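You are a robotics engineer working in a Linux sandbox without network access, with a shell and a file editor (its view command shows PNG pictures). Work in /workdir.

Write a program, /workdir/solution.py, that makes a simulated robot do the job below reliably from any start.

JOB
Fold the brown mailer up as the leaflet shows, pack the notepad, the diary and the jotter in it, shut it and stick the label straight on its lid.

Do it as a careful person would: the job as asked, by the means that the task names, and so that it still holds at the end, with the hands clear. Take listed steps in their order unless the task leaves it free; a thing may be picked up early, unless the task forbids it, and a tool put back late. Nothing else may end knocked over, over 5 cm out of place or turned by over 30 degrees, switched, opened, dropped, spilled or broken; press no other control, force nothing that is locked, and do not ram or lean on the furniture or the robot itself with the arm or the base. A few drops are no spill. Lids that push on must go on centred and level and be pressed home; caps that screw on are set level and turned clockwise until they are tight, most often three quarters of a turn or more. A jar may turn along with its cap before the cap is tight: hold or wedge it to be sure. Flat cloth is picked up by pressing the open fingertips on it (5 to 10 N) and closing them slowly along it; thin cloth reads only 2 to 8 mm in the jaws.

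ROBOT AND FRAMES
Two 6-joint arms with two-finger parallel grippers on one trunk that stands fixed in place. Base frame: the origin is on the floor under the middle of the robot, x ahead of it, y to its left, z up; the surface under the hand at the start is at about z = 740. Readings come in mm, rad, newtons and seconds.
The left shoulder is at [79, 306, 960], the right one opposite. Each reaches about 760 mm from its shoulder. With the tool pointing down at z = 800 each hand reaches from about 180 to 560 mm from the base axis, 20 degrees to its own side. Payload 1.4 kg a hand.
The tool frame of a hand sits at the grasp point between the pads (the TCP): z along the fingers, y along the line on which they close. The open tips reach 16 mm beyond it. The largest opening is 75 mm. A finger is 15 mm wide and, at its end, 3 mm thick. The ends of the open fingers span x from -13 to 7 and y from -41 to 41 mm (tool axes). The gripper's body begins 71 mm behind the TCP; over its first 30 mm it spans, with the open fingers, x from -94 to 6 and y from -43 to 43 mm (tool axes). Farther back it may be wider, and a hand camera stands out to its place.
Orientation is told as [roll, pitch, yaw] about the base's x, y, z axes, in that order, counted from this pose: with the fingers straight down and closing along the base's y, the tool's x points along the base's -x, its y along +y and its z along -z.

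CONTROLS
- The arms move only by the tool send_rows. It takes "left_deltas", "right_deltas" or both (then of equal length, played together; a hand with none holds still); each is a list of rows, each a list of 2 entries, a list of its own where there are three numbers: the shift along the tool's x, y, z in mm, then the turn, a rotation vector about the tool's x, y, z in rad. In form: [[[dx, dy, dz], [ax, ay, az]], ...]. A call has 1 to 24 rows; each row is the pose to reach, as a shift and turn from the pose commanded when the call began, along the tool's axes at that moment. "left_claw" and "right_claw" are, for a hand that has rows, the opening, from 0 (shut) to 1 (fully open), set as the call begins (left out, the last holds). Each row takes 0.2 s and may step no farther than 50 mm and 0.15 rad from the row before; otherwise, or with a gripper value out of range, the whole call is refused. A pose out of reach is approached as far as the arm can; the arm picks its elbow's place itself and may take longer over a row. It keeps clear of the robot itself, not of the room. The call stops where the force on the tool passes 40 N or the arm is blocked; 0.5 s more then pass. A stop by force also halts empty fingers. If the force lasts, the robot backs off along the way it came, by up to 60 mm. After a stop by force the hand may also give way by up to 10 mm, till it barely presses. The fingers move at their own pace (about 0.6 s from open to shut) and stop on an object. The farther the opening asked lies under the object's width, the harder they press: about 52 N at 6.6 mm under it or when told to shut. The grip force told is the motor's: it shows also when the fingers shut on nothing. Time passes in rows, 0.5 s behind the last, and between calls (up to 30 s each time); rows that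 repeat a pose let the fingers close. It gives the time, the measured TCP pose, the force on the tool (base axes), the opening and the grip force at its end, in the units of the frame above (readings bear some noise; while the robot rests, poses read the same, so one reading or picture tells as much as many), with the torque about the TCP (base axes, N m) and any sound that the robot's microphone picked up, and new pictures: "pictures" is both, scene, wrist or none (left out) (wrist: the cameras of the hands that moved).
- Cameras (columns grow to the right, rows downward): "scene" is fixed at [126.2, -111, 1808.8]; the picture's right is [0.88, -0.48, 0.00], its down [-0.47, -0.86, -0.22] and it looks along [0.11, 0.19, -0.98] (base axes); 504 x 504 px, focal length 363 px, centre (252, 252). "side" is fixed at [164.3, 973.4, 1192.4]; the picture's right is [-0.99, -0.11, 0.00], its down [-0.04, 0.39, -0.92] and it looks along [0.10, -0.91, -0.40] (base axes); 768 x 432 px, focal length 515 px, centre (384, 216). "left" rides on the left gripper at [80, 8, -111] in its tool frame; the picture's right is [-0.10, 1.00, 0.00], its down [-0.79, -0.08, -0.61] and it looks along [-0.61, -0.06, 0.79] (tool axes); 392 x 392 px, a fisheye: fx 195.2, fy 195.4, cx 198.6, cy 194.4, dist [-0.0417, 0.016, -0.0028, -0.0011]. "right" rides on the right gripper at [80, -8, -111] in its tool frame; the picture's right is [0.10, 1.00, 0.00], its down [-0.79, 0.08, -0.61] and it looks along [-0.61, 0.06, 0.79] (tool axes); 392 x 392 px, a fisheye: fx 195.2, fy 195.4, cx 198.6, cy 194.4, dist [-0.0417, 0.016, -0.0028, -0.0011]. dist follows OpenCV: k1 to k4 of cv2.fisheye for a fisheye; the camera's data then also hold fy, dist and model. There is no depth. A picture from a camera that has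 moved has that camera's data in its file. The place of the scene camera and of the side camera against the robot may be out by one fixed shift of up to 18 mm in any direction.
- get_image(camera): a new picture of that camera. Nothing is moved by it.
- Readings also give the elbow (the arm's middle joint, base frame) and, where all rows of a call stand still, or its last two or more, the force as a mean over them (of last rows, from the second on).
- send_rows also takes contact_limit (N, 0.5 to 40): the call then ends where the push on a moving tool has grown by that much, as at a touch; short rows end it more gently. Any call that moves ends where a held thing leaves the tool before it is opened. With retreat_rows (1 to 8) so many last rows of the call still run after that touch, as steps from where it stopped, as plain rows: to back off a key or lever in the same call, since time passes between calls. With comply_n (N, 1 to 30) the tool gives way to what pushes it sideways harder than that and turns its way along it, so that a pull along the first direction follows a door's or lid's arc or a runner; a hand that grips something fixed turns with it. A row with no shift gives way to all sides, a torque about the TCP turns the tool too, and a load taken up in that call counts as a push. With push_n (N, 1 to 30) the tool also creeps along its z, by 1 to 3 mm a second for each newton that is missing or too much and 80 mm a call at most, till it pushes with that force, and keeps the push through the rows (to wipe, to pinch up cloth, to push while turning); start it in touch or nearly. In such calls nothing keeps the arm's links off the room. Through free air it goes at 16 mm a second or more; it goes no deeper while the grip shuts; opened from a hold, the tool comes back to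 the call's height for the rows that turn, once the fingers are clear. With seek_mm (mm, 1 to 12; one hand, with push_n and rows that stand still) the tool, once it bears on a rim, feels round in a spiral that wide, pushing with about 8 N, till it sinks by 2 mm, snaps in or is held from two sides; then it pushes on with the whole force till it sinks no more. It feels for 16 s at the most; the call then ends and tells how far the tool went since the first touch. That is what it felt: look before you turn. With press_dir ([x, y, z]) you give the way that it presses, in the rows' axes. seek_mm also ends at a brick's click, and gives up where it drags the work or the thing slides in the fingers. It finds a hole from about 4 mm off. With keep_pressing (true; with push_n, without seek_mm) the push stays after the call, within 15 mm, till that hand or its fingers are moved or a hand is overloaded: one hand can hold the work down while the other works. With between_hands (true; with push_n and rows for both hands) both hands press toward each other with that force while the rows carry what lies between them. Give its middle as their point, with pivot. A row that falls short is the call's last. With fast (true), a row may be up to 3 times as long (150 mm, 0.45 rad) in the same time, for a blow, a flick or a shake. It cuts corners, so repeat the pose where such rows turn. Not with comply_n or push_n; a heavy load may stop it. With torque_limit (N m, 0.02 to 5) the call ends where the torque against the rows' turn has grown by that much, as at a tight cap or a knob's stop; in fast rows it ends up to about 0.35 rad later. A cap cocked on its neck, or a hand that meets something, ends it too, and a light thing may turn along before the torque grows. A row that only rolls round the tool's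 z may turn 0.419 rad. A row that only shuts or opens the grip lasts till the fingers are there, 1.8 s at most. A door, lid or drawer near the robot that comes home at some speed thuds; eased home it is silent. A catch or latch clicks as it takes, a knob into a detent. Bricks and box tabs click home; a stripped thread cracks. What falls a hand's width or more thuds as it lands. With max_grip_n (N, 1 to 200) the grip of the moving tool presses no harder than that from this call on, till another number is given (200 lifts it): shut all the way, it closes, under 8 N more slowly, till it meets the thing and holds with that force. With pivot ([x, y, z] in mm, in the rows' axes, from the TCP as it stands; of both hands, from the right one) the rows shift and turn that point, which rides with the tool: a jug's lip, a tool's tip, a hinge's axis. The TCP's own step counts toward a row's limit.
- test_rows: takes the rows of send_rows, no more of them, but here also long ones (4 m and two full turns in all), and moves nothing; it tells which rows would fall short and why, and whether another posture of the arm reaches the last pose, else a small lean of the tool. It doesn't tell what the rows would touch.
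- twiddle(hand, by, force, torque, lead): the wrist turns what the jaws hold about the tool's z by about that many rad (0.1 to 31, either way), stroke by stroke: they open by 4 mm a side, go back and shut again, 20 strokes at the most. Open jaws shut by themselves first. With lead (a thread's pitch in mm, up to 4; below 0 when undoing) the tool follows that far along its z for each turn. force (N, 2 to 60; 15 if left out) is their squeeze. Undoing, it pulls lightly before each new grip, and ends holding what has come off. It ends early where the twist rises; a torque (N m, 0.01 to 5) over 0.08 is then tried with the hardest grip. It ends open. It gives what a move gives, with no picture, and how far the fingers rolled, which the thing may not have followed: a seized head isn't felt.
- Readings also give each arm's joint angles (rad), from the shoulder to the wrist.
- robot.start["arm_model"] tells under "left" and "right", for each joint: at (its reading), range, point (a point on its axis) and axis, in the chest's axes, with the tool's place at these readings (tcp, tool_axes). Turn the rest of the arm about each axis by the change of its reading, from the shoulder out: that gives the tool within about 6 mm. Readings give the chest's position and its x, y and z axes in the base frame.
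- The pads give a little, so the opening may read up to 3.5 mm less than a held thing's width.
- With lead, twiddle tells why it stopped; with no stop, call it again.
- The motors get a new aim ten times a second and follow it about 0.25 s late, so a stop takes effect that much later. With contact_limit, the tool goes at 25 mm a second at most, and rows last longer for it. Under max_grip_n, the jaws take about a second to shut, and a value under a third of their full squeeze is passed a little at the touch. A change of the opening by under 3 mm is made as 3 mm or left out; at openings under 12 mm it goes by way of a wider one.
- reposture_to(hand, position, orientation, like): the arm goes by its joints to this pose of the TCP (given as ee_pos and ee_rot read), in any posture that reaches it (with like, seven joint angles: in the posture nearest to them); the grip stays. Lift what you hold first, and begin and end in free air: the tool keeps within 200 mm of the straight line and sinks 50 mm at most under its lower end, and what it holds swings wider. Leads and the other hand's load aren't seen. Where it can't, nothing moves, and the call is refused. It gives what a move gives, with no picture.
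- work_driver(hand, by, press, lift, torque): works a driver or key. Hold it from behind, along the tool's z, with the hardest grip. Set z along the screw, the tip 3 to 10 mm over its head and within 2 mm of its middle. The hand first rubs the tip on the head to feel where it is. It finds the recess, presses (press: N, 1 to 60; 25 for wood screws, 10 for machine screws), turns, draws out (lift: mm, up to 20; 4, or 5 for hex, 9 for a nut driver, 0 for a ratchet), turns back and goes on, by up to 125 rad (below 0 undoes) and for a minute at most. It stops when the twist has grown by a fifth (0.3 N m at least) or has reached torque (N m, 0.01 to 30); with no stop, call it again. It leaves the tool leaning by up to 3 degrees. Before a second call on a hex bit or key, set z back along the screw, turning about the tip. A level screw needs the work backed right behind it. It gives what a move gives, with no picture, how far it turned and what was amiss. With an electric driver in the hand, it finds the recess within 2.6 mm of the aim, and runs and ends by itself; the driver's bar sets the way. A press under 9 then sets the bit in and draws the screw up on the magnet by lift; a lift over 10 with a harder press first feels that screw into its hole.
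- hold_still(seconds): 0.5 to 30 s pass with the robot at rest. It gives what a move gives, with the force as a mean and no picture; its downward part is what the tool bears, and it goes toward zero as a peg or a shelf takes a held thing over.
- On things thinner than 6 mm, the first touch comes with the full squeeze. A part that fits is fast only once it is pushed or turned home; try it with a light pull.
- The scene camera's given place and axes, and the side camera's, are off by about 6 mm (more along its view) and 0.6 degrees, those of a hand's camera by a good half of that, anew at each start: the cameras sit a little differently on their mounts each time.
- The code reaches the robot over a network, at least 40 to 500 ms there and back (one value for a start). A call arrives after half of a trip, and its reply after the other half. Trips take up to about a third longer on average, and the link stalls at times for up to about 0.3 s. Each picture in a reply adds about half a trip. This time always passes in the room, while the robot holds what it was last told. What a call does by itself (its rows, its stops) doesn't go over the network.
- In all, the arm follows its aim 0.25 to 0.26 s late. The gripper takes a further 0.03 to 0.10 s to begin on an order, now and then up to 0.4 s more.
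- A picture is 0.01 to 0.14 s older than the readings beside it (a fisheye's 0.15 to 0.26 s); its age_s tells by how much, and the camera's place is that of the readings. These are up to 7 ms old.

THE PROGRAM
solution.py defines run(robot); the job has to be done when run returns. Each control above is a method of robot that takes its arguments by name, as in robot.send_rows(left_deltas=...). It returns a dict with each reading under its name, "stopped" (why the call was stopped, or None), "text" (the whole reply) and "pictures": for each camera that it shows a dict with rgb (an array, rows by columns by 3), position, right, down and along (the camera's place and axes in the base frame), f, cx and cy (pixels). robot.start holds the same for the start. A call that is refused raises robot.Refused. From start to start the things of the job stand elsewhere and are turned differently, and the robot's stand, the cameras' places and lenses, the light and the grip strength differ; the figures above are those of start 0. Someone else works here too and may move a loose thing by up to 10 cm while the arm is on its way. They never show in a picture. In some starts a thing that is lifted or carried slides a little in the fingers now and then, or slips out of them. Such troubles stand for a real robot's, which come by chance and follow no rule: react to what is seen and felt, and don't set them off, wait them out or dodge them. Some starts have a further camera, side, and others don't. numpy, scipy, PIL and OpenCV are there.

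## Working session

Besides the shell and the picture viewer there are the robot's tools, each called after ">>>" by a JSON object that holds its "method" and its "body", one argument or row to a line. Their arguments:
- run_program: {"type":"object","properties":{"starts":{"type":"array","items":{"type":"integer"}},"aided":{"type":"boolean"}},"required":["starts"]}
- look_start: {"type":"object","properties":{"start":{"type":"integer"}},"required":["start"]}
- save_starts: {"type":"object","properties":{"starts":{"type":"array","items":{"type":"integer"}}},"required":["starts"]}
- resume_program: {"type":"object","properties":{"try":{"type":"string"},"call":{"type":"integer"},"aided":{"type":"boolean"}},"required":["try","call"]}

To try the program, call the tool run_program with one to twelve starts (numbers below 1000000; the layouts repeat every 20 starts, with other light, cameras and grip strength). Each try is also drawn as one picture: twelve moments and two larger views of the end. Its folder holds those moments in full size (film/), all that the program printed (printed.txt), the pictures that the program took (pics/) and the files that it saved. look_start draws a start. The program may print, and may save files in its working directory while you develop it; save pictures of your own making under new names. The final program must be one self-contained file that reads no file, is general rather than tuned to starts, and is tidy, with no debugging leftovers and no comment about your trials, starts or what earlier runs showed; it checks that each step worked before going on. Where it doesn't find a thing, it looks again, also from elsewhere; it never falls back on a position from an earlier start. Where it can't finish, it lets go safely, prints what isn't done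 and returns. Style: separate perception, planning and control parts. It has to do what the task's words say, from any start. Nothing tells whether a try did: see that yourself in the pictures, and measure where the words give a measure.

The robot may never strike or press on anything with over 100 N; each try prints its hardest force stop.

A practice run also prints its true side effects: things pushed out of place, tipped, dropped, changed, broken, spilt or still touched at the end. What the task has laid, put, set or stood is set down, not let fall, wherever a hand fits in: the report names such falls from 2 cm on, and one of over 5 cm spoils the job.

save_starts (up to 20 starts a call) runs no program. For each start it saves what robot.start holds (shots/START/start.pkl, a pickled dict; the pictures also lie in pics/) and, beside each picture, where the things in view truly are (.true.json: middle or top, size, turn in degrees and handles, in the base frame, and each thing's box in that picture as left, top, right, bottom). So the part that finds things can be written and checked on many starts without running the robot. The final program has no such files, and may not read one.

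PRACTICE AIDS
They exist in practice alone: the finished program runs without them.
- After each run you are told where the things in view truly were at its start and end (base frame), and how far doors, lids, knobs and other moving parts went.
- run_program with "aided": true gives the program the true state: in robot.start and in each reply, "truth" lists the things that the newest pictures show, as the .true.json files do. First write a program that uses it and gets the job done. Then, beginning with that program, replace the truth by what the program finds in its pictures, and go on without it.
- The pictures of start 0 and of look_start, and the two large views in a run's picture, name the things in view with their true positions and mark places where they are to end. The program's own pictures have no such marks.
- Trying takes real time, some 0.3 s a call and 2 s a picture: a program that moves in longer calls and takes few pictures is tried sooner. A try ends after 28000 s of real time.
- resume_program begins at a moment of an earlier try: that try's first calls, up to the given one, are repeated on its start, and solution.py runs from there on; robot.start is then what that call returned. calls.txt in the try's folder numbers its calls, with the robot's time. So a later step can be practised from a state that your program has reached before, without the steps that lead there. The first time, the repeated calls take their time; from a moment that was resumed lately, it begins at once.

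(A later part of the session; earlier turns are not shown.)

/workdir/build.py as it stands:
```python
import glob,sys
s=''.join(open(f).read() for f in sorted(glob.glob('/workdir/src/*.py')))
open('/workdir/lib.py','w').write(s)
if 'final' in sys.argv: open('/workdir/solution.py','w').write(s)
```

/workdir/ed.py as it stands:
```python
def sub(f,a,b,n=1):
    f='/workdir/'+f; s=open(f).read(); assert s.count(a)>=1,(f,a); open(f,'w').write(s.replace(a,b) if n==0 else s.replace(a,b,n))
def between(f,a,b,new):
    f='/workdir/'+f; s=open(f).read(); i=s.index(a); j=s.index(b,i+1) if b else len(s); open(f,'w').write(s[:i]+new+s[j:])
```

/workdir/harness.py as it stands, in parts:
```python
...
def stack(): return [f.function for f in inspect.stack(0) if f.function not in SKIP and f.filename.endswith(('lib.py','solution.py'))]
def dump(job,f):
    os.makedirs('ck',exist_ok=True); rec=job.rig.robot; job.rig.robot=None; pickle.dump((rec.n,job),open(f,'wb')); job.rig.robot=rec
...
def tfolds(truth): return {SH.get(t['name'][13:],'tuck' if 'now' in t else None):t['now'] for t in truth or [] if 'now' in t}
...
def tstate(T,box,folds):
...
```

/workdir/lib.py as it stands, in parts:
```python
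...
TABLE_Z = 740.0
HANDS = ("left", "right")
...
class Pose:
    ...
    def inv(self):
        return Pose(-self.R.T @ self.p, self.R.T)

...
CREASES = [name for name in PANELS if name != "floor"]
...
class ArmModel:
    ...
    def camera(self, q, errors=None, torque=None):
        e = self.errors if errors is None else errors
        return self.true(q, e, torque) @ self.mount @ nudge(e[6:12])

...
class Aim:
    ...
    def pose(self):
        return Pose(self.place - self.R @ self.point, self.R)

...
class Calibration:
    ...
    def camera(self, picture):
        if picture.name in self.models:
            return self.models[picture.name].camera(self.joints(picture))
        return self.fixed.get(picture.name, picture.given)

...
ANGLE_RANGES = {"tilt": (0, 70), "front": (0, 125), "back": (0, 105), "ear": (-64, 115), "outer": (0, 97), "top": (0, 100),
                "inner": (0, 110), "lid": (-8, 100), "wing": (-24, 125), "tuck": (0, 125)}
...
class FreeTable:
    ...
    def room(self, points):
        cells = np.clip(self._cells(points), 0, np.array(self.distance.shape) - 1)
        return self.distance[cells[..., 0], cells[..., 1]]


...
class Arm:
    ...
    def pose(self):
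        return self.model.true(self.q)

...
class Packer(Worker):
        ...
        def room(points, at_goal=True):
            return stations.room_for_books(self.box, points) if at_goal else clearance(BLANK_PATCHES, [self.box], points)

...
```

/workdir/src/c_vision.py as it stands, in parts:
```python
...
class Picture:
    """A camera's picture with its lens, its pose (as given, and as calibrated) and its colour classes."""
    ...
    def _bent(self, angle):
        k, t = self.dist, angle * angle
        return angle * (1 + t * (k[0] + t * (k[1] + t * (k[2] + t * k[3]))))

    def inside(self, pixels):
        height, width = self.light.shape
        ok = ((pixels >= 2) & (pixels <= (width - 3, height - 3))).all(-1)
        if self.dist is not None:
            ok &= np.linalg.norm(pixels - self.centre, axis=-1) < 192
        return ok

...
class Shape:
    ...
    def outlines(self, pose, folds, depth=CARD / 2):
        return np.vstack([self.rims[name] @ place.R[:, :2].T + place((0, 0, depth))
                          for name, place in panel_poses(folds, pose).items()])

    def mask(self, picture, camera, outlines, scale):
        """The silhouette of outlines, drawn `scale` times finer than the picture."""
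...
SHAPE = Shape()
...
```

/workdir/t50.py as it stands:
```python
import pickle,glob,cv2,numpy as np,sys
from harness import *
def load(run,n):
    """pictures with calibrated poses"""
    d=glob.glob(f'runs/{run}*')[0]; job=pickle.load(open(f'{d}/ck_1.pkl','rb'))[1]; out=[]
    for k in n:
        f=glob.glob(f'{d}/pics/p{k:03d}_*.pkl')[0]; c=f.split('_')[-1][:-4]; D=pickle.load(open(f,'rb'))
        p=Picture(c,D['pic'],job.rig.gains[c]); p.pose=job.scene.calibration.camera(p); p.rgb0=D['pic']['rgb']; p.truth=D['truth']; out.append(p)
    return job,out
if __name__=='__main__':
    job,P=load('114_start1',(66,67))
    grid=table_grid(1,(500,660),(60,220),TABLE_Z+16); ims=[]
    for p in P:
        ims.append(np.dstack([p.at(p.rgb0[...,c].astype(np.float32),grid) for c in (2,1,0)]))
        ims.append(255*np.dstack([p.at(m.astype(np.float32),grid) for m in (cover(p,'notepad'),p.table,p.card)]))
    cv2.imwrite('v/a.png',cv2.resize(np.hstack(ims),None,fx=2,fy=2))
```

View /workdir/v/a.png

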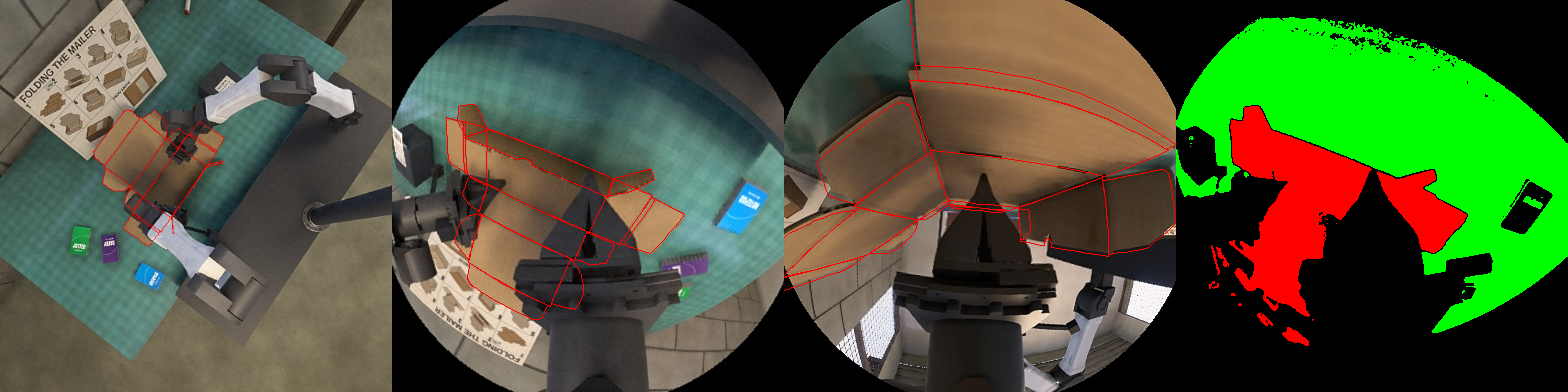

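```bash
cd /workdir && sed -n 76,82p src/c_vision.py && python3 - <<'E'
from ed import *
sub('src/c_vision.py','''    def inside(self, pixels):''','''    def ground(self):
        """Where the rays of every other pixel meet the table's plane; far off for those that do not."""
        rows, columns = np.indices(self.evidence.shape)
        flat = (np.stack([columns, rows], -1) * 2 + 0.5 - self.centre) / self.focal
        radius = np.linalg.norm(flat, axis=-1, keepdims=True) + 1e-9
        angles = np.linspace(0, 1.7, 60)
        angle = np.arctan(radius) if self.dist is None else np.interp(radius, self._bent(angles), angles)
        rays = np.concatenate([flat / radius * np.sin(angle), np.cos(angle)], -1) @ self.pose.R.T
        return self.pose.p + rays * (self.pose.p[2] - TABLE_Z) / np.maximum(-rays[..., 2:], 1e-3)

    def inside(self, pixels):''')
E
python3 build.py; cat > t56.py <<'E'
# collect overlap profiles per picture, split on/off table
from t50 import *
import re
from multiprocessing import Pool
def do(d):
    base={'122':'114_start6','111':'105_start4','113':'105_start4'}.get(d[5:8]); base='runs/'+base if base else d
    job=pickle.load(open(base+'/ck_1.pkl','rb'))[1]; out=[]; D={}
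    for f in glob.glob(f'{d}/pics/p*.pkl'): D[int(re.search(r'/p(\d+)_',f)[1])]=(f.split('_')[-1][:-4],f)
    tf={}
    for n in sorted(D):
        if n<39 or D[n][0]!='scene' or [D.get(n+i,('',))[0] for i in (1,2)]!=['left','right']: continue
        X=[pickle.load(open(D[n+i][1],'rb')) for i in range(3)]; T=[t for x in X for t in x['truth'] or []]
        if not tfolds(T) or not X[0]['where']: continue
        B,f=tstate(T,job.offset.inv()@X[0]['box'],{**X[0]['folds'],**tf}); tf=f; B=job.offset@B; P=[]
        for c,x in zip(('scene',*HANDS),X):
            p=Picture(c,x['pic'],job.rig.gains[c]); p.pose=job.scene.calibration.camera(p); g=p.ground()
            p.on=(job.scene.table.room(g)>-8)&(np.abs(g[...,:2]).max(-1)<900); P.append(p)
        where=X[0]['where'][0]
        names={'raise_front_wall':['front','left front ear','right front ear'],'fold_ears':[c for c in CREASES if 'ear' in c]+['back'],'raise_back_wall':['left wing','back'],
               'fold_right_wall':['right outer','back'],'fold_flaps':['tuck','left wing','right wing'],'shut':['lid']}.get(where,[])
        for c in names:
            A=np.r_[f[c],np.arange(*ANGLE_RANGES[c.split()[-1]],8.)]; V=[]
            for a in A:
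                o=[SHAPE.outlines(B,{**f,c:a})]; r=[]
                for p in P:
                    m=SHAPE.mask(p,p.pose,o,.5)>0; r.append([4*p.evidence[m&p.on].sum(),4*p.evidence[m&~p.on].sum()])
                V.append(r)
            out.append((d[5:],n,where,c,A,np.array(V)-V[0]))
    return out
if __name__=='__main__':
    ds=[d for r in('114_start[0356]','122*','105_start4','105_start11','111*','113*') for d in glob.glob('runs/'+r)]
    pickle.dump(sum(Pool(2).map(do,ds),[]),open('prof.pkl','wb'))
E
time python3 t56.py; cat > t57.py <<'E'
import pickle,numpy as np,collections
R=pickle.load(open('prof.pkl','rb')); print(len(R))
for off in (1,.3,.1,0):
    bad=collections.Counter(); blind=collections.Counter(); tot=collections.Counter()
    for d,n,w,c,A,V in R:
        s=V[:,:,0].sum(1)+off*V[:,:,1].sum(1); k=c.split()[-1]; tot[k]+=1; far=np.abs(A-A[0])>20
        if far[np.argmax(s-np.abs(A-A[0]))]: bad[k]+=1
        nom={'ear':88,'front':90,'wing':102 if w=='fold_flaps' else 12,'back':88,'outer':40,'tuck':74,'lid':90}[k]
        if abs(nom-A[0])>30:
            tot[k+'?']+=1
            if abs(A[np.argmax(s-np.abs(A-nom))]-A[0])>20: blind[k]+=1
    print(off,'false',dict(bad),'blind',dict(blind))
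print(dict(tot))
E
python3 t57.py
```

```text
class Shape:
    """The mailer's panels and edge samples, placed by a pose and crease angles."""

    def __init__(self, spacing=5.0):
        self.samples = {name: outline_samples(panel[3], spacing) for name, panel in PANELS.items()}
        self.rims = {}
        for name, panel in PANELS.items():
384
1 false {'wing': 6, 'ear': 8} blind {'wing': 16, 'ear': 16}
0.3 false {'wing': 2, 'ear': 4} blind {'wing': 16, 'ear': 14}
0.1 false {'wing': 2, 'ear': 3} blind {'ear': 13, 'wing': 16}
0 false {'wing': 2, 'ear': 3} blind {'ear': 12, 'wing': 16}
{'wing': 62, 'back': 69, 'back?': 54, 'front': 26, 'front?': 20, 'ear': 172, 'ear?': 108, 'outer': 25, 'outer?': 5, 'tuck': 24, 'tuck?': 9, 'wing?': 42, 'lid': 6, 'lid?': 3}
real	0m24.598s
user	0m39.814s
sys	0m0.729s
```

```bash
cd /workdir && ls && wc -l src/* && cat src/a_geometry.py src/b_arm.py src/c_vision.py
```

```text
__pycache__
build.py
cal11.pkl
cal15.pkl
cal4.pkl
clr.py
col.py
dev.py
dry.py
dryall
ed.py
full.py
geo0.py
harness.py
harness_ctx9.py
harness_old.py
ik.py
lg
lib.py
lib_ctx9.py
lib_old.py
mont.py
o1
o2
pics
prof.pkl
runs
s3.py
shots
solution.py
src
src_ctx9
src_old
start0
surveys.pkl
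t1.py
t10.py
t11.py
t12.py
t13.py
t14.py
t15.py
t16.py
t17.py
t18.py
t19.py
t2.py
t20.py
t21.py
t22.py
t23.py
t24.py
t25.py
t26.py
t27.py
t28.py
t29.py
t3.py
t30.py
t31.py
t32.py
t33.py
t34.py
t35.py
t36.py
t37.py
t38.py
t39.py
t4.py
t40.py
t41.py
t42.py
t43.py
t44.py
t45.py
t5.py
t50.py
t51.out
t51.py
t52.py
t53.py
t54.py
t55.py
t56.py
t57.py
t6.py
t7.py
t8.py
t9.py
tl.py
v
   191 src/a_geometry.py
   149 src/b_arm.py
   204 src/c_vision.py
   297 src/d_scene.py
   189 src/e_planning.py
   181 src/f_control.py
   213 src/g_worker.py
   345 src/h_folder.py
   125 src/i_packer.py
   117 src/j_lid.py
    70 src/k_label.py
    35 src/l_run.py
  2116 total
"""Fold a roll-end mailer, pack three books into it, shut it and label it.

Lengths are in mm and angles in degrees unless a name says otherwise.  The
mailer's frame has its origin under the middle of the floor panel, u toward
the lid, v to the left and z up.
"""
import re
from contextlib import suppress

import cv2
import numpy as np
from scipy import ndimage
from scipy.optimize import least_squares, minimize
from scipy.spatial.transform import Rotation

# =============================================================================
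# Geometry
# =============================================================================

TABLE_Z = 740.0
HANDS = ("left", "right")
SIDE = {"left": 1, "right": -1}
OTHER = {"left": "right", "right": "left"}
TOOL_DOWN = np.diag([-1.0, 1.0, -1.0])


def vec(*a):
    return np.array(a, float)


def unit(v):
    return np.asarray(v, float) / np.linalg.norm(v)


def rot(w):
    """Rotation matrix of a rotation vector (rad)."""
    x, y, z = w
    angle = (x * x + y * y + z * z) ** 0.5
    if angle < 1e-12:
        return np.eye(3)
    k = np.array([[0, -z, y], [z, 0, -x], [-y, x, 0]]) / angle
    return np.eye(3) + np.sin(angle) * k + (1 - np.cos(angle)) * (k @ k)


def rotvec(matrix):
    return Rotation.from_matrix(matrix).as_rotvec()


def rx(deg):
    return rot((np.radians(deg), 0, 0))


def ry(deg):
    return rot((0, np.radians(deg), 0))


def rz(deg):
    return rot((0, 0, np.radians(deg)))


def wrap(deg, period=360.0):
    return (deg + period / 2) % period - period / 2


class Pose:
    """A rigid motion: a rotation R, then a shift p."""

    def __init__(self, p=(0, 0, 0), R=None):
        self.p = np.array(p, float)
        self.R = np.eye(3) if R is None else R

    def __matmul__(self, other):
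        return Pose(self.p + self.R @ other.p, self.R @ other.R)

    def __call__(self, points):
        return np.asarray(points, float) @ self.R.T + self.p

    def inv(self):
        return Pose(-self.R.T @ self.p, self.R.T)

    def shifted(self, d):
        return Pose(self.p + d, self.R)

    def toward(self, other, share):
        turn = rotvec(self.R.T @ other.R)
        return Pose(self.p + share * (other.p - self.p), self.R @ rot(share * turn))

    def gap(self, other):
        """Distance (mm) and angle (rad) to another pose."""
        return np.linalg.norm(other.p - self.p), np.linalg.norm(rotvec(self.R.T @ other.R))

    @property
    def yaw(self):
        return np.degrees(np.arctan2(self.R[1, 0], self.R[0, 0]))


def on_table(x, y, yaw):
    return Pose((x, y, TABLE_Z), rz(yaw))


def about(point, R):
    """A turn about an axis through a point."""
    return Pose(point - R @ point, R)


# ---- The die-cut blank ------------------------------------------------------

CARD = 3.0


def arc(u, v, radius, start, end, n=6):
    return [(u + radius * np.cos(a), v + radius * np.sin(a)) for a in np.radians(np.linspace(start, end, n))]


def both_sides(half):
    return half + [(u, -v) for u, v in reversed(half)]


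def die_cut():
    """name -> (parent, a point of its crease, the crease's axis, outline), parents first."""
    panels = {
        "floor": (None, None, None, both_sides([(-59, 108.2), (59, 108.2)])),
        "front": ("floor", (-59, 0), (0, 1),
                  both_sides([(-106.5, 0.01), (-107.8, 5), (-111.5, 8.7), (-116.5, 10), (-116.5, 105), (-59, 105)])),
        "back": ("floor", (59, 0), (0, -1), both_sides([(59, 105), (117, 105)])),
        "lid": ("back", (117, 0), (0, -1), both_sides([(117, 97.5), (231, 97.5)])),
        "tuck": ("lid", (231, 0), (0, -1), both_sides([(231, 92.5)] + arc(263.5, 72.5, 20, 90, 0))),
    }
    ear = [(61.5, 105), (61.5, 155), (65, 159.5), (100, 159.5), (114, 135), (115, 105)]
    flaps = {
        "front ear": ("front", 105, [(-u, v) for u, v in ear]),
        "back ear": ("back", 105, ear),
        "outer": ("floor", 108.2, [(-59, 108.2), (-59, 166.3), (59, 166.3), (59, 108.2)]),
        "top": ("outer", 166.3, [(-56, 166.3), (-56, 173.2), (56, 173.2), (56, 166.3)]),
        "inner": ("top", 173.2, [(-56, 173.2), (-53, 228.5), (53, 228.5), (56, 173.2)]),
        "wing": ("lid", 97.5, [(119.5, 97.5), (125, 113), (135, 126), (150, 137), (169, 146), (207.5, 146),
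                               (225, 97.5)]),
    }
    for hand, s in SIDE.items():
        for name, (parent, v, outline) in flaps.items():
            parent = f"{hand} {parent}" if parent in flaps else parent
            panels[f"{hand} {name}"] = (parent, (0, s * v), (s, 0), [(a, s * b) for a, b in outline])
    return panels


PANELS = die_cut()
CREASES = [name for name in PANELS if name != "floor"]
LOCKED_SIDE = {"front ear": 90.0, "back ear": 90.0, "outer": 90.0, "top": 82.0, "inner": 98.0}


def panel_poses(folds, floor=Pose()):
    """Where each panel's flat coordinates go at these crease angles."""
    poses = {}
    for name, (parent, point, axis, _) in PANELS.items():
        if parent is None:
            poses[name] = floor
            continue
        poses[name] = poses[parent]
        if folds.get(name):
            R, pivot = rot(np.radians(folds[name]) * vec(*axis, 0)), vec(*point, CARD / 2)
            poses[name] = poses[parent] @ Pose(pivot - R @ pivot, R)
    return poses


def rectangle(size):
    return np.asarray(size[:2]) / 2 * np.array([(1, 1), (-1, 1), (-1, -1), (1, -1)])


def laid(pose, points):
    """Points of a pose's xy plane in the base frame."""
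    return np.asarray(points, float) @ pose.R[:, :2].T + pose.p


def outline_samples(outline, spacing):
    """Points along a polygon, with the outward normal at each."""
    corners = np.array(outline, float)
    following = np.roll(corners, -1, 0)
    sense = np.sign(np.sum(corners[:, 0] * following[:, 1] - corners[:, 1] * following[:, 0]))
    points, normals = [], []
    for a, b in zip(corners, following):
        length = np.linalg.norm(b - a)
        count = int(round(length / spacing))
        for i in range(count):
            points.append(a + (b - a) * (i + 0.5) / count)
            normals.append(sense * vec(b[1] - a[1], a[0] - b[0]) / length)
    return np.array(points), np.array(normals)


def tipped(box, tilt):
    """The mailer's pose when its floor is raised by tilt about the back crease."""
    return box @ about(vec(59, 0, 0), ry(tilt))


# =============================================================================
# The arm's model
# =============================================================================

JOINTS = [0, 1, 3, 4, 5, 6]                                  # the third listed joint is a dummy
STIFFNESS = vec(80, 80, 80, 12, 12, 12)                      # N m / rad
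FRICTION = np.radians([0.26, 0.75, 0.55, 0.42, 0.44, 0.40])  # how far a moving joint trails its aim
JOINT_MARGIN = vec(0.03, 0.03, 0.25, 0.03, 0.03, 0.03)       # rad kept from the ends of the ranges
TIP = vec(2, 0, 16)                                          # the shut fingertips in the tool's frame
FULL_OPENING = 75.0
NO_FORCE = (0, 0, 0)


def camera_mount(hand):
    s = SIDE[hand]
    axes = np.column_stack([(-0.097 * s, 0.9953, 0), (-0.7875, -0.0767 * s, -0.6115), (-0.6086, -0.0595 * s, 0.7913)])
    return Pose((80.3, 7.9 * s, -111.3), Rotation.from_matrix(axes).as_matrix())


def nudge(x):
    """A small rigid motion from three shifts and three turns."""
    return Pose(x[:3], rot(np.radians(x[3:6])))


class ArmModel:
    """Kinematics of one arm, as its motors tell it and, after calibration, as it truly is.

    errors: joint offsets (6), camera mount (6), arm base (6), sag under gravity (5).
    """

    ERROR_MEAN = np.r_[np.zeros(16), -0.8, 0, 0.05, 0.04, 0.25, 0.5, 0.4]
    ERROR_SIGMA = np.r_[[1.5] * 6, [3.0] * 3, [0.4] * 3, [4.0] * 3, 1.0, 1.5, 0.5, 0.03, 0.05, 0.15, 0.4, 0.3]

    def __init__(self, start, hand):
        model = start["arm_model"][hand]
        chest = Pose(start["chest position"], np.array(start["chest axes"], float).T)
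        self.at = np.array(model["at"])[JOINTS]
        self.low, self.high = np.array(model["range"])[JOINTS].T
        self.points = chest(np.array(model["point"])[JOINTS])
        self.axes = np.array([unit(a) for a in np.array(model["axis"])[JOINTS]]) @ chest.R.T
        self.home = chest @ Pose(model["tcp"], Rotation.from_matrix(np.array(model["tool_axes"]).T).as_matrix())
        self.mount = camera_mount(hand)
        self.errors = self.ERROR_MEAN.copy()

    def chain(self, q):
        """The tool's pose, and a point on and the direction of each joint's axis."""
        R, shift = np.eye(3), np.zeros(3)
        points, axes = np.empty((6, 3)), np.empty((6, 3))
        for i in range(6):
            points[i], axes[i] = R @ self.points[i] + shift, R @ self.axes[i]
            R = R @ rot(self.axes[i] * (q[i] - self.at[i]))
            shift = points[i] - R @ self.points[i]
        return Pose(shift, R) @ self.home, points, axes

    def told(self, q):
        return self.chain(q)[0]

    def gravity_torque(self, q):
        tool, points, axes = self.chain(q)
        centres = np.array([points[0], (points[1] + points[2]) / 2, (points[2] + points[3]) / 2,
                            points[4], points[5], tool((-40, 0, -85))])
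        weights = np.triu(np.ones((6, 6))) * vec(0, 1.3, 1.0, 0.45, 0.4, 0.7) * 9.81e-3
        lever = weights @ centres - weights.sum(1)[:, None] * points
        return lever[:, 0] * axes[:, 1] - lever[:, 1] * axes[:, 0]

    def true(self, q, errors=None, torque=None):
        e = self.errors if errors is None else errors
        torque = self.gravity_torque(q) if torque is None else torque
        sag = np.r_[0, e[18:22] * torque[1:5], e[22] * np.tanh(torque[5] / 0.05)]
        base = Pose(self.points[0]) @ nudge(e[12:18]) @ Pose(-self.points[0])
        return base @ self.told(q + np.radians(e[:6] + sag))

    def camera(self, q, errors=None, torque=None):
        e = self.errors if errors is None else errors
        return self.true(q, e, torque) @ self.mount @ nudge(e[6:12])

    def solve(self, target, seed, forward=None, margin=0.0, point=(0, 0, 0), weight=200.0):
        """Joint angles that bring the tool nearest to a pose; a turn of one rad counts as `weight` mm at `point`."""
        q, low, high = np.array(seed, float), self.low + margin, self.high - margin
        for _ in range(40):
            tool, points, axes = self.chain(q)
            now = forward(q) if forward else tool
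            miss = np.r_[target(point) - now(point), weight * rotvec(target.R @ now.R.T)]
            J = np.hstack([np.cross(axes, tool(point) - points), weight * axes]).T
            for _ in range(3):
                step = J.T @ np.linalg.solve(J @ J.T + 25 * np.eye(6), miss)
                at_limit = (q <= low) & (step < 0) | (q >= high) & (step > 0)
                if not at_limit.any():
                    break
                J = J * ~at_limit
            if np.abs(step).max() < 1e-4:
                break
            q = np.clip(q + step * min(1.0, 0.4 / np.abs(step).max()), low, high)
        return q

    def follow(self, aim, seed, leeway):
        """Joint angles for an aim, the hand turned by up to `leeway` (rad) if need be; None if there are none."""
        for weight in (200.0, 30.0):
            q = self.solve(aim.pose, seed, self.true, JOINT_MARGIN, aim.point, weight)
            shift, turn = Pose(self.true(q)(aim.point), self.true(q).R).gap(Pose(aim.place, aim.R))
            if shift < (0.3 if weight > 100 else 2.0) and turn < leeway:
                return q
        return None

    def reach(self, aim, leeway=0.03):
        """The same, from whichever posture it takes."""
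        heading = np.arctan2(*(aim.place - self.points[0])[1::-1])
        seeds = [self.solve(aim.pose, (heading, 0.4, 1.6, 1.0, 1.57, roll), margin=JOINT_MARGIN) for roll in (-1.0, 1.0)]
        return self.follow(aim, min(seeds, key=lambda q: np.dot(self.told(q).gap(aim.pose), (1, 200))), leeway)

    def give(self, q, aim):
        """How far the soft joints must be aimed beyond q to exert the aim's force."""
        tool, points, axes = self.chain(q)
        return np.cross(axes, tool(aim.point) - points) @ aim.force * 1e-3 / STIFFNESS


def hand_axes(yaw=0.0, forward=0.0, left=0.0):
    """The tool turned by yaw about the vertical, its fingers then swung forward and to the left."""
    swing = np.radians(vec(left, -forward, 0))
    return rot(swing) @ rz(yaw) @ TOOL_DOWN


def fingertip(opening):
    """The tip of the finger on the tool's +y side (-y for a negative opening)."""
    return TIP + (0, opening / 2, 0)


class Aim:
    """Where a point of the tool shall be, how the tool is turned, and what force it shall exert there."""

    def __init__(self, place, R, force=NO_FORCE, point=TIP):
        self.place, self.force, self.point = (np.array(a, float) for a in (place, force, point))
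        self.R = R

    @property
    def pose(self):
        return Pose(self.place - self.R @ self.point, self.R)

    def toward(self, other, share):
        here = Pose(self.pose(other.point), self.R).toward(Pose(other.place, other.R), share)
        return Aim(here.p, here.R, self.force + share * (other.force - self.force), other.point)

    def shifted(self, d, force=None):
        return Aim(self.place + d, self.R, self.force if force is None else force, self.point)

    def relaxed(self):
        return self.shifted(0, NO_FORCE)


# =============================================================================
# Perception
# =============================================================================

TABLE_TINT = vec(-0.41, 0.04)       # log(red / green) and log(green / blue) of the teal table top


def tints(rgb):
    red, green, blue = np.moveaxis(rgb, -1, 0)
    return np.log(red / green), np.log(green / blue)


def white_balance(rgb):
    """The gains that take a camera's colour cast out, found from the table top."""
    warm, yellow = tints(np.asarray(rgb, np.float32)[::2, ::2] + 2.0)
    table = (np.abs(warm - TABLE_TINT[0]) < 0.2) & (np.abs(yellow - TABLE_TINT[1]) < 0.15)
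    if table.sum() < 500:
        return np.ones(3, np.float32)
    return np.exp(vec(TABLE_TINT[0] - np.median(warm[table]), 0, np.median(yellow[table]) - TABLE_TINT[1]), dtype=np.float32)


class Picture:
    """A camera's picture with its lens, its pose (as given, and as calibrated) and its colour classes."""

    def __init__(self, name, data, gains):
        self.name = name
        self.rgb = np.asarray(data["rgb"])
        axes = np.column_stack([data["right"], data["down"], data["along"]])
        self.given = self.pose = Pose(data["position"], Rotation.from_matrix(axes).as_matrix())
        self.focal = vec(data["f"], data.get("fy", data["f"]))
        self.centre = vec(data["cx"], data["cy"]) - 0.5
        self.dist = np.array(data["dist"], float) if data.get("model") == "fisheye" else None
        self.smooth = (cv2.GaussianBlur(self.rgb.astype(np.float32), (0, 0), 0.6) + 2.0) * gains
        self.light = self.smooth.mean(2)
        self.warm, self.yellow = warm, yellow = tints(self.smooth)
        teal = warm < np.interp(self.light, (50, 100), (-0.17, -0.07))
        self.table = teal & (warm > -0.8) & (yellow > -0.2) & (yellow < 0.2) & (self.light > 22)
        self.card = (warm > 0.11) & (warm + yellow > 0.33) & (yellow > 0.15) & (self.light > 25)
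        self.evidence = cv2.resize(self.card.astype(np.float32) - self.table, None, fx=0.5, fy=0.5,
                                   interpolation=cv2.INTER_AREA)

    def project(self, points, pose=None):
        """The pixels of base-frame points."""
        pose = pose or self.pose
        local = (np.asarray(points, float) - pose.p) @ pose.R
        if self.dist is None:
            return self.centre + self.focal * local[..., :2] / np.maximum(local[..., 2:], 1.0)
        radius = np.hypot(local[..., 0], local[..., 1]) + 1e-9
        angle = np.arctan2(radius, local[..., 2])
        return self.centre + self.focal * local[..., :2] * (self._bent(np.minimum(angle, 1.7)) / radius)[..., None]

    def _bent(self, angle):
        k, t = self.dist, angle * angle
        return angle * (1 + t * (k[0] + t * (k[1] + t * (k[2] + t * k[3]))))

    def ground(self):
        """Where the rays of every other pixel meet the table's plane; far off for those that do not."""
        rows, columns = np.indices(self.evidence.shape)
        flat = (np.stack([columns, rows], -1) * 2 + 0.5 - self.centre) / self.focal
        radius = np.linalg.norm(flat, axis=-1, keepdims=True) + 1e-9
        angles = np.linspace(0, 1.7, 60)
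        angle = np.arctan(radius) if self.dist is None else np.interp(radius, self._bent(angles), angles)
        rays = np.concatenate([flat / radius * np.sin(angle), np.cos(angle)], -1) @ self.pose.R.T
        return self.pose.p + rays * (self.pose.p[2] - TABLE_Z) / np.maximum(-rays[..., 2:], 1e-3)

    def inside(self, pixels):
        height, width = self.light.shape
        ok = ((pixels >= 2) & (pixels <= (width - 3, height - 3))).all(-1)
        if self.dist is not None:
            ok &= np.linalg.norm(pixels - self.centre, axis=-1) < 192
        return ok

    @staticmethod
    def sample(layer, pixels):
        """A layer's values at a two-dimensional array of pixels."""
        return cv2.remap(layer.astype(np.float32, copy=False), np.asarray(pixels, np.float32), None, cv2.INTER_LINEAR)

    def at(self, layer, points):
        """A layer's values at a two-dimensional array of base-frame points; zero outside the picture."""
        pixels = self.project(points)
        return self.sample(layer, pixels) * self.inside(pixels)


class Shape:
    """The mailer's panels and edge samples, placed by a pose and crease angles."""

    def __init__(self, spacing=5.0):
        self.samples = {name: outline_samples(panel[3], spacing) for name, panel in PANELS.items()}
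        self.rims = {}
        for name, panel in PANELS.items():
            corners = np.array(panel[3], float)
            sides = zip(corners, np.roll(corners, -1, 0))
            self.rims[name] = np.vstack([np.linspace(a, b, 1 + int(np.linalg.norm(b - a) / 20), endpoint=False)
                                         for a, b in sides])
        self.cuts = np.cumsum([len(rim) for rim in self.rims.values()])[:-1]

    def edges(self, pose, folds):
        """Edge points on both faces, and the edge's direction there."""
        faces, along = [], []
        for name, place in panel_poses(folds, pose).items():
            points, normals = self.samples[name]
            under = points @ place.R[:, :2].T + place.p
            faces.append(np.stack([under, under + CARD * place.R[:, 2]], 1))
            along.append(normals[:, ::-1] * (-1, 1) @ place.R[:, :2].T)
        return np.concatenate(faces), np.concatenate(along)

    def outlines(self, pose, folds, depth=CARD / 2):
        return np.vstack([self.rims[name] @ place.R[:, :2].T + place((0, 0, depth))
                          for name, place in panel_poses(folds, pose).items()])

    def mask(self, picture, camera, outlines, scale):
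        """The silhouette of outlines, drawn `scale` times finer than the picture."""
        mask = np.zeros((np.array(picture.light.shape) * scale).astype(int), np.uint8)
        for outline in outlines:
            pixels = np.clip((picture.project(outline, camera) + 0.5) * scale - 0.5, -4000, 4000)
            for rim in np.split(np.round(pixels * 8).astype(np.int32), self.cuts):
                cv2.fillPoly(mask, [rim], 1, shift=3)
        return mask

    def overlap(self, pictures, pose, folds):
        """How many more card pixels than table pixels the mailer would cover."""
        outlines = [self.outlines(pose, folds)]
        return 4 * sum(p.evidence[self.mask(p, p.pose, outlines, 0.5) > 0].sum() for p in pictures)


SHAPE = Shape()


def silhouette(picture, camera, pose, folds):
    """Edge samples on the mailer's outline: (index, face), pixel, outward normal in the picture."""
    faces, along = SHAPE.edges(pose, folds)
    pixels = picture.project(faces, camera)
    tangent = picture.project(faces[:, 0] + along, camera) - pixels[:, 0]
    tangent /= np.linalg.norm(tangent, axis=1, keepdims=True) + 1e-9
    normal = tangent[:, ::-1] * (1, -1)
    mask = SHAPE.mask(picture, camera, [SHAPE.outlines(pose, folds, z) for z in (0, CARD / 2, CARD)], 2)
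    found = []
    for sign in (1, -1):
        face = (sign * np.einsum("nfk,nk->nf", pixels, normal)).argmax(1)
        pixel = pixels[np.arange(len(face)), face]
        ok = picture.inside(pixel)
        for reach in (1.5, 3.0):
            probe = np.round((pixel + sign * reach * normal + 0.5) * 2 - 0.5).astype(int)
            probe = np.clip(probe, 0, np.array(mask.shape[::-1]) - 1)
            ok &= mask[probe[:, 1], probe[:, 0]] == 0
        found.append((np.flatnonzero(ok), face[ok], pixel[ok], sign * normal[ok]))
    return [np.concatenate(part) for part in zip(*found)]


def card_edges(picture, pixels, normals, reach):
    """How far along each normal the nearest step from card to table lies (nan: none)."""
    steps = np.arange(-reach - 3, reach + 3.01, 0.5)
    line = pixels[:, None] + steps[:, None] * normals[:, None]
    seen = picture.inside(line)
    card = (picture.sample(picture.card, line) > 0.5) & seen
    table = (picture.sample(picture.table, line) > 0.5) & seen
    colour = picture.sample(picture.smooth, line)
    level = colour[..., 0] - colour[..., 1] - 0.04 * colour[..., 1]
    k = np.arange(6, len(steps) - 6)
    middle = (level[:, k - 4] + level[:, k + 5]) / 2
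    crossing = (level[:, k] >= middle) & (level[:, k + 1] < middle) & card[:, k - 5] & table[:, k + 6]
    offset = steps[k] + 0.5 * (level[:, k] - middle) / np.maximum(level[:, k] - level[:, k + 1], 1e-6)
    offset = np.where(crossing, offset, np.inf)
    best = offset[np.arange(len(offset)), np.abs(offset).argmin(1)]
    return np.where(np.isfinite(best), best, np.nan)


def fit_edges(pictures, state, sigmas, reaches, start=None):
    """Fit parameters so that the mailer's drawn outline lies on its edges in the pictures.

    state(x) gives (camera poses, the mailer's pose, crease angles); the prior on x is zero
    with these sigmas.  Returns x, its covariance and the share of the outline that was matched.
    """
    sigmas = np.asarray(sigmas, float)
    x = np.zeros(len(sigmas)) if start is None else np.array(start, float)
    for reach in reaches:
        cameras, pose, folds = state(x)
        matches, drawn = [], 0
        for picture, camera in zip(pictures, cameras):
            index, face, pixel, normal = silhouette(picture, camera, pose, folds)
            offset = card_edges(picture, pixel, normal, reach) if len(index) else np.zeros(0)
            ok = np.isfinite(offset)
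            matches.append((index[ok], face[ok], pixel[ok] + offset[ok, None] * normal[ok], normal[ok]))
            drawn += len(index)

        def residuals(y):
            cams, place, angles = state(y)
            faces = SHAPE.edges(place, angles)[0]
            return np.concatenate([np.einsum("nk,nk->n", p.project(faces[i, f], c) - target, n)
                                   for p, c, (i, f, target, n) in zip(pictures, cams, matches)])

        r = residuals(x)
        nudges = np.diag(sigmas * 1e-3)
        J = np.column_stack([(residuals(x + d) - r) * 1e3 for d in nudges])
        step, scale = np.zeros(len(x)), max(0.6, reach / 4)
        for _ in range(8):
            weight = 0.5 / scale ** 2 / (1 + ((r + J @ step) / scale) ** 2) ** 2
            H = J.T @ (J * weight[:, None]) + np.eye(len(x))
            step = -np.linalg.solve(H, J.T @ (weight * r) + x / sigmas)
        x = x + step * sigmas
    matched = np.sum(np.abs(r + J @ step) < 1.2)
    return x, np.linalg.inv(H) * np.outer(sigmas, sigmas), matched, drawn
```

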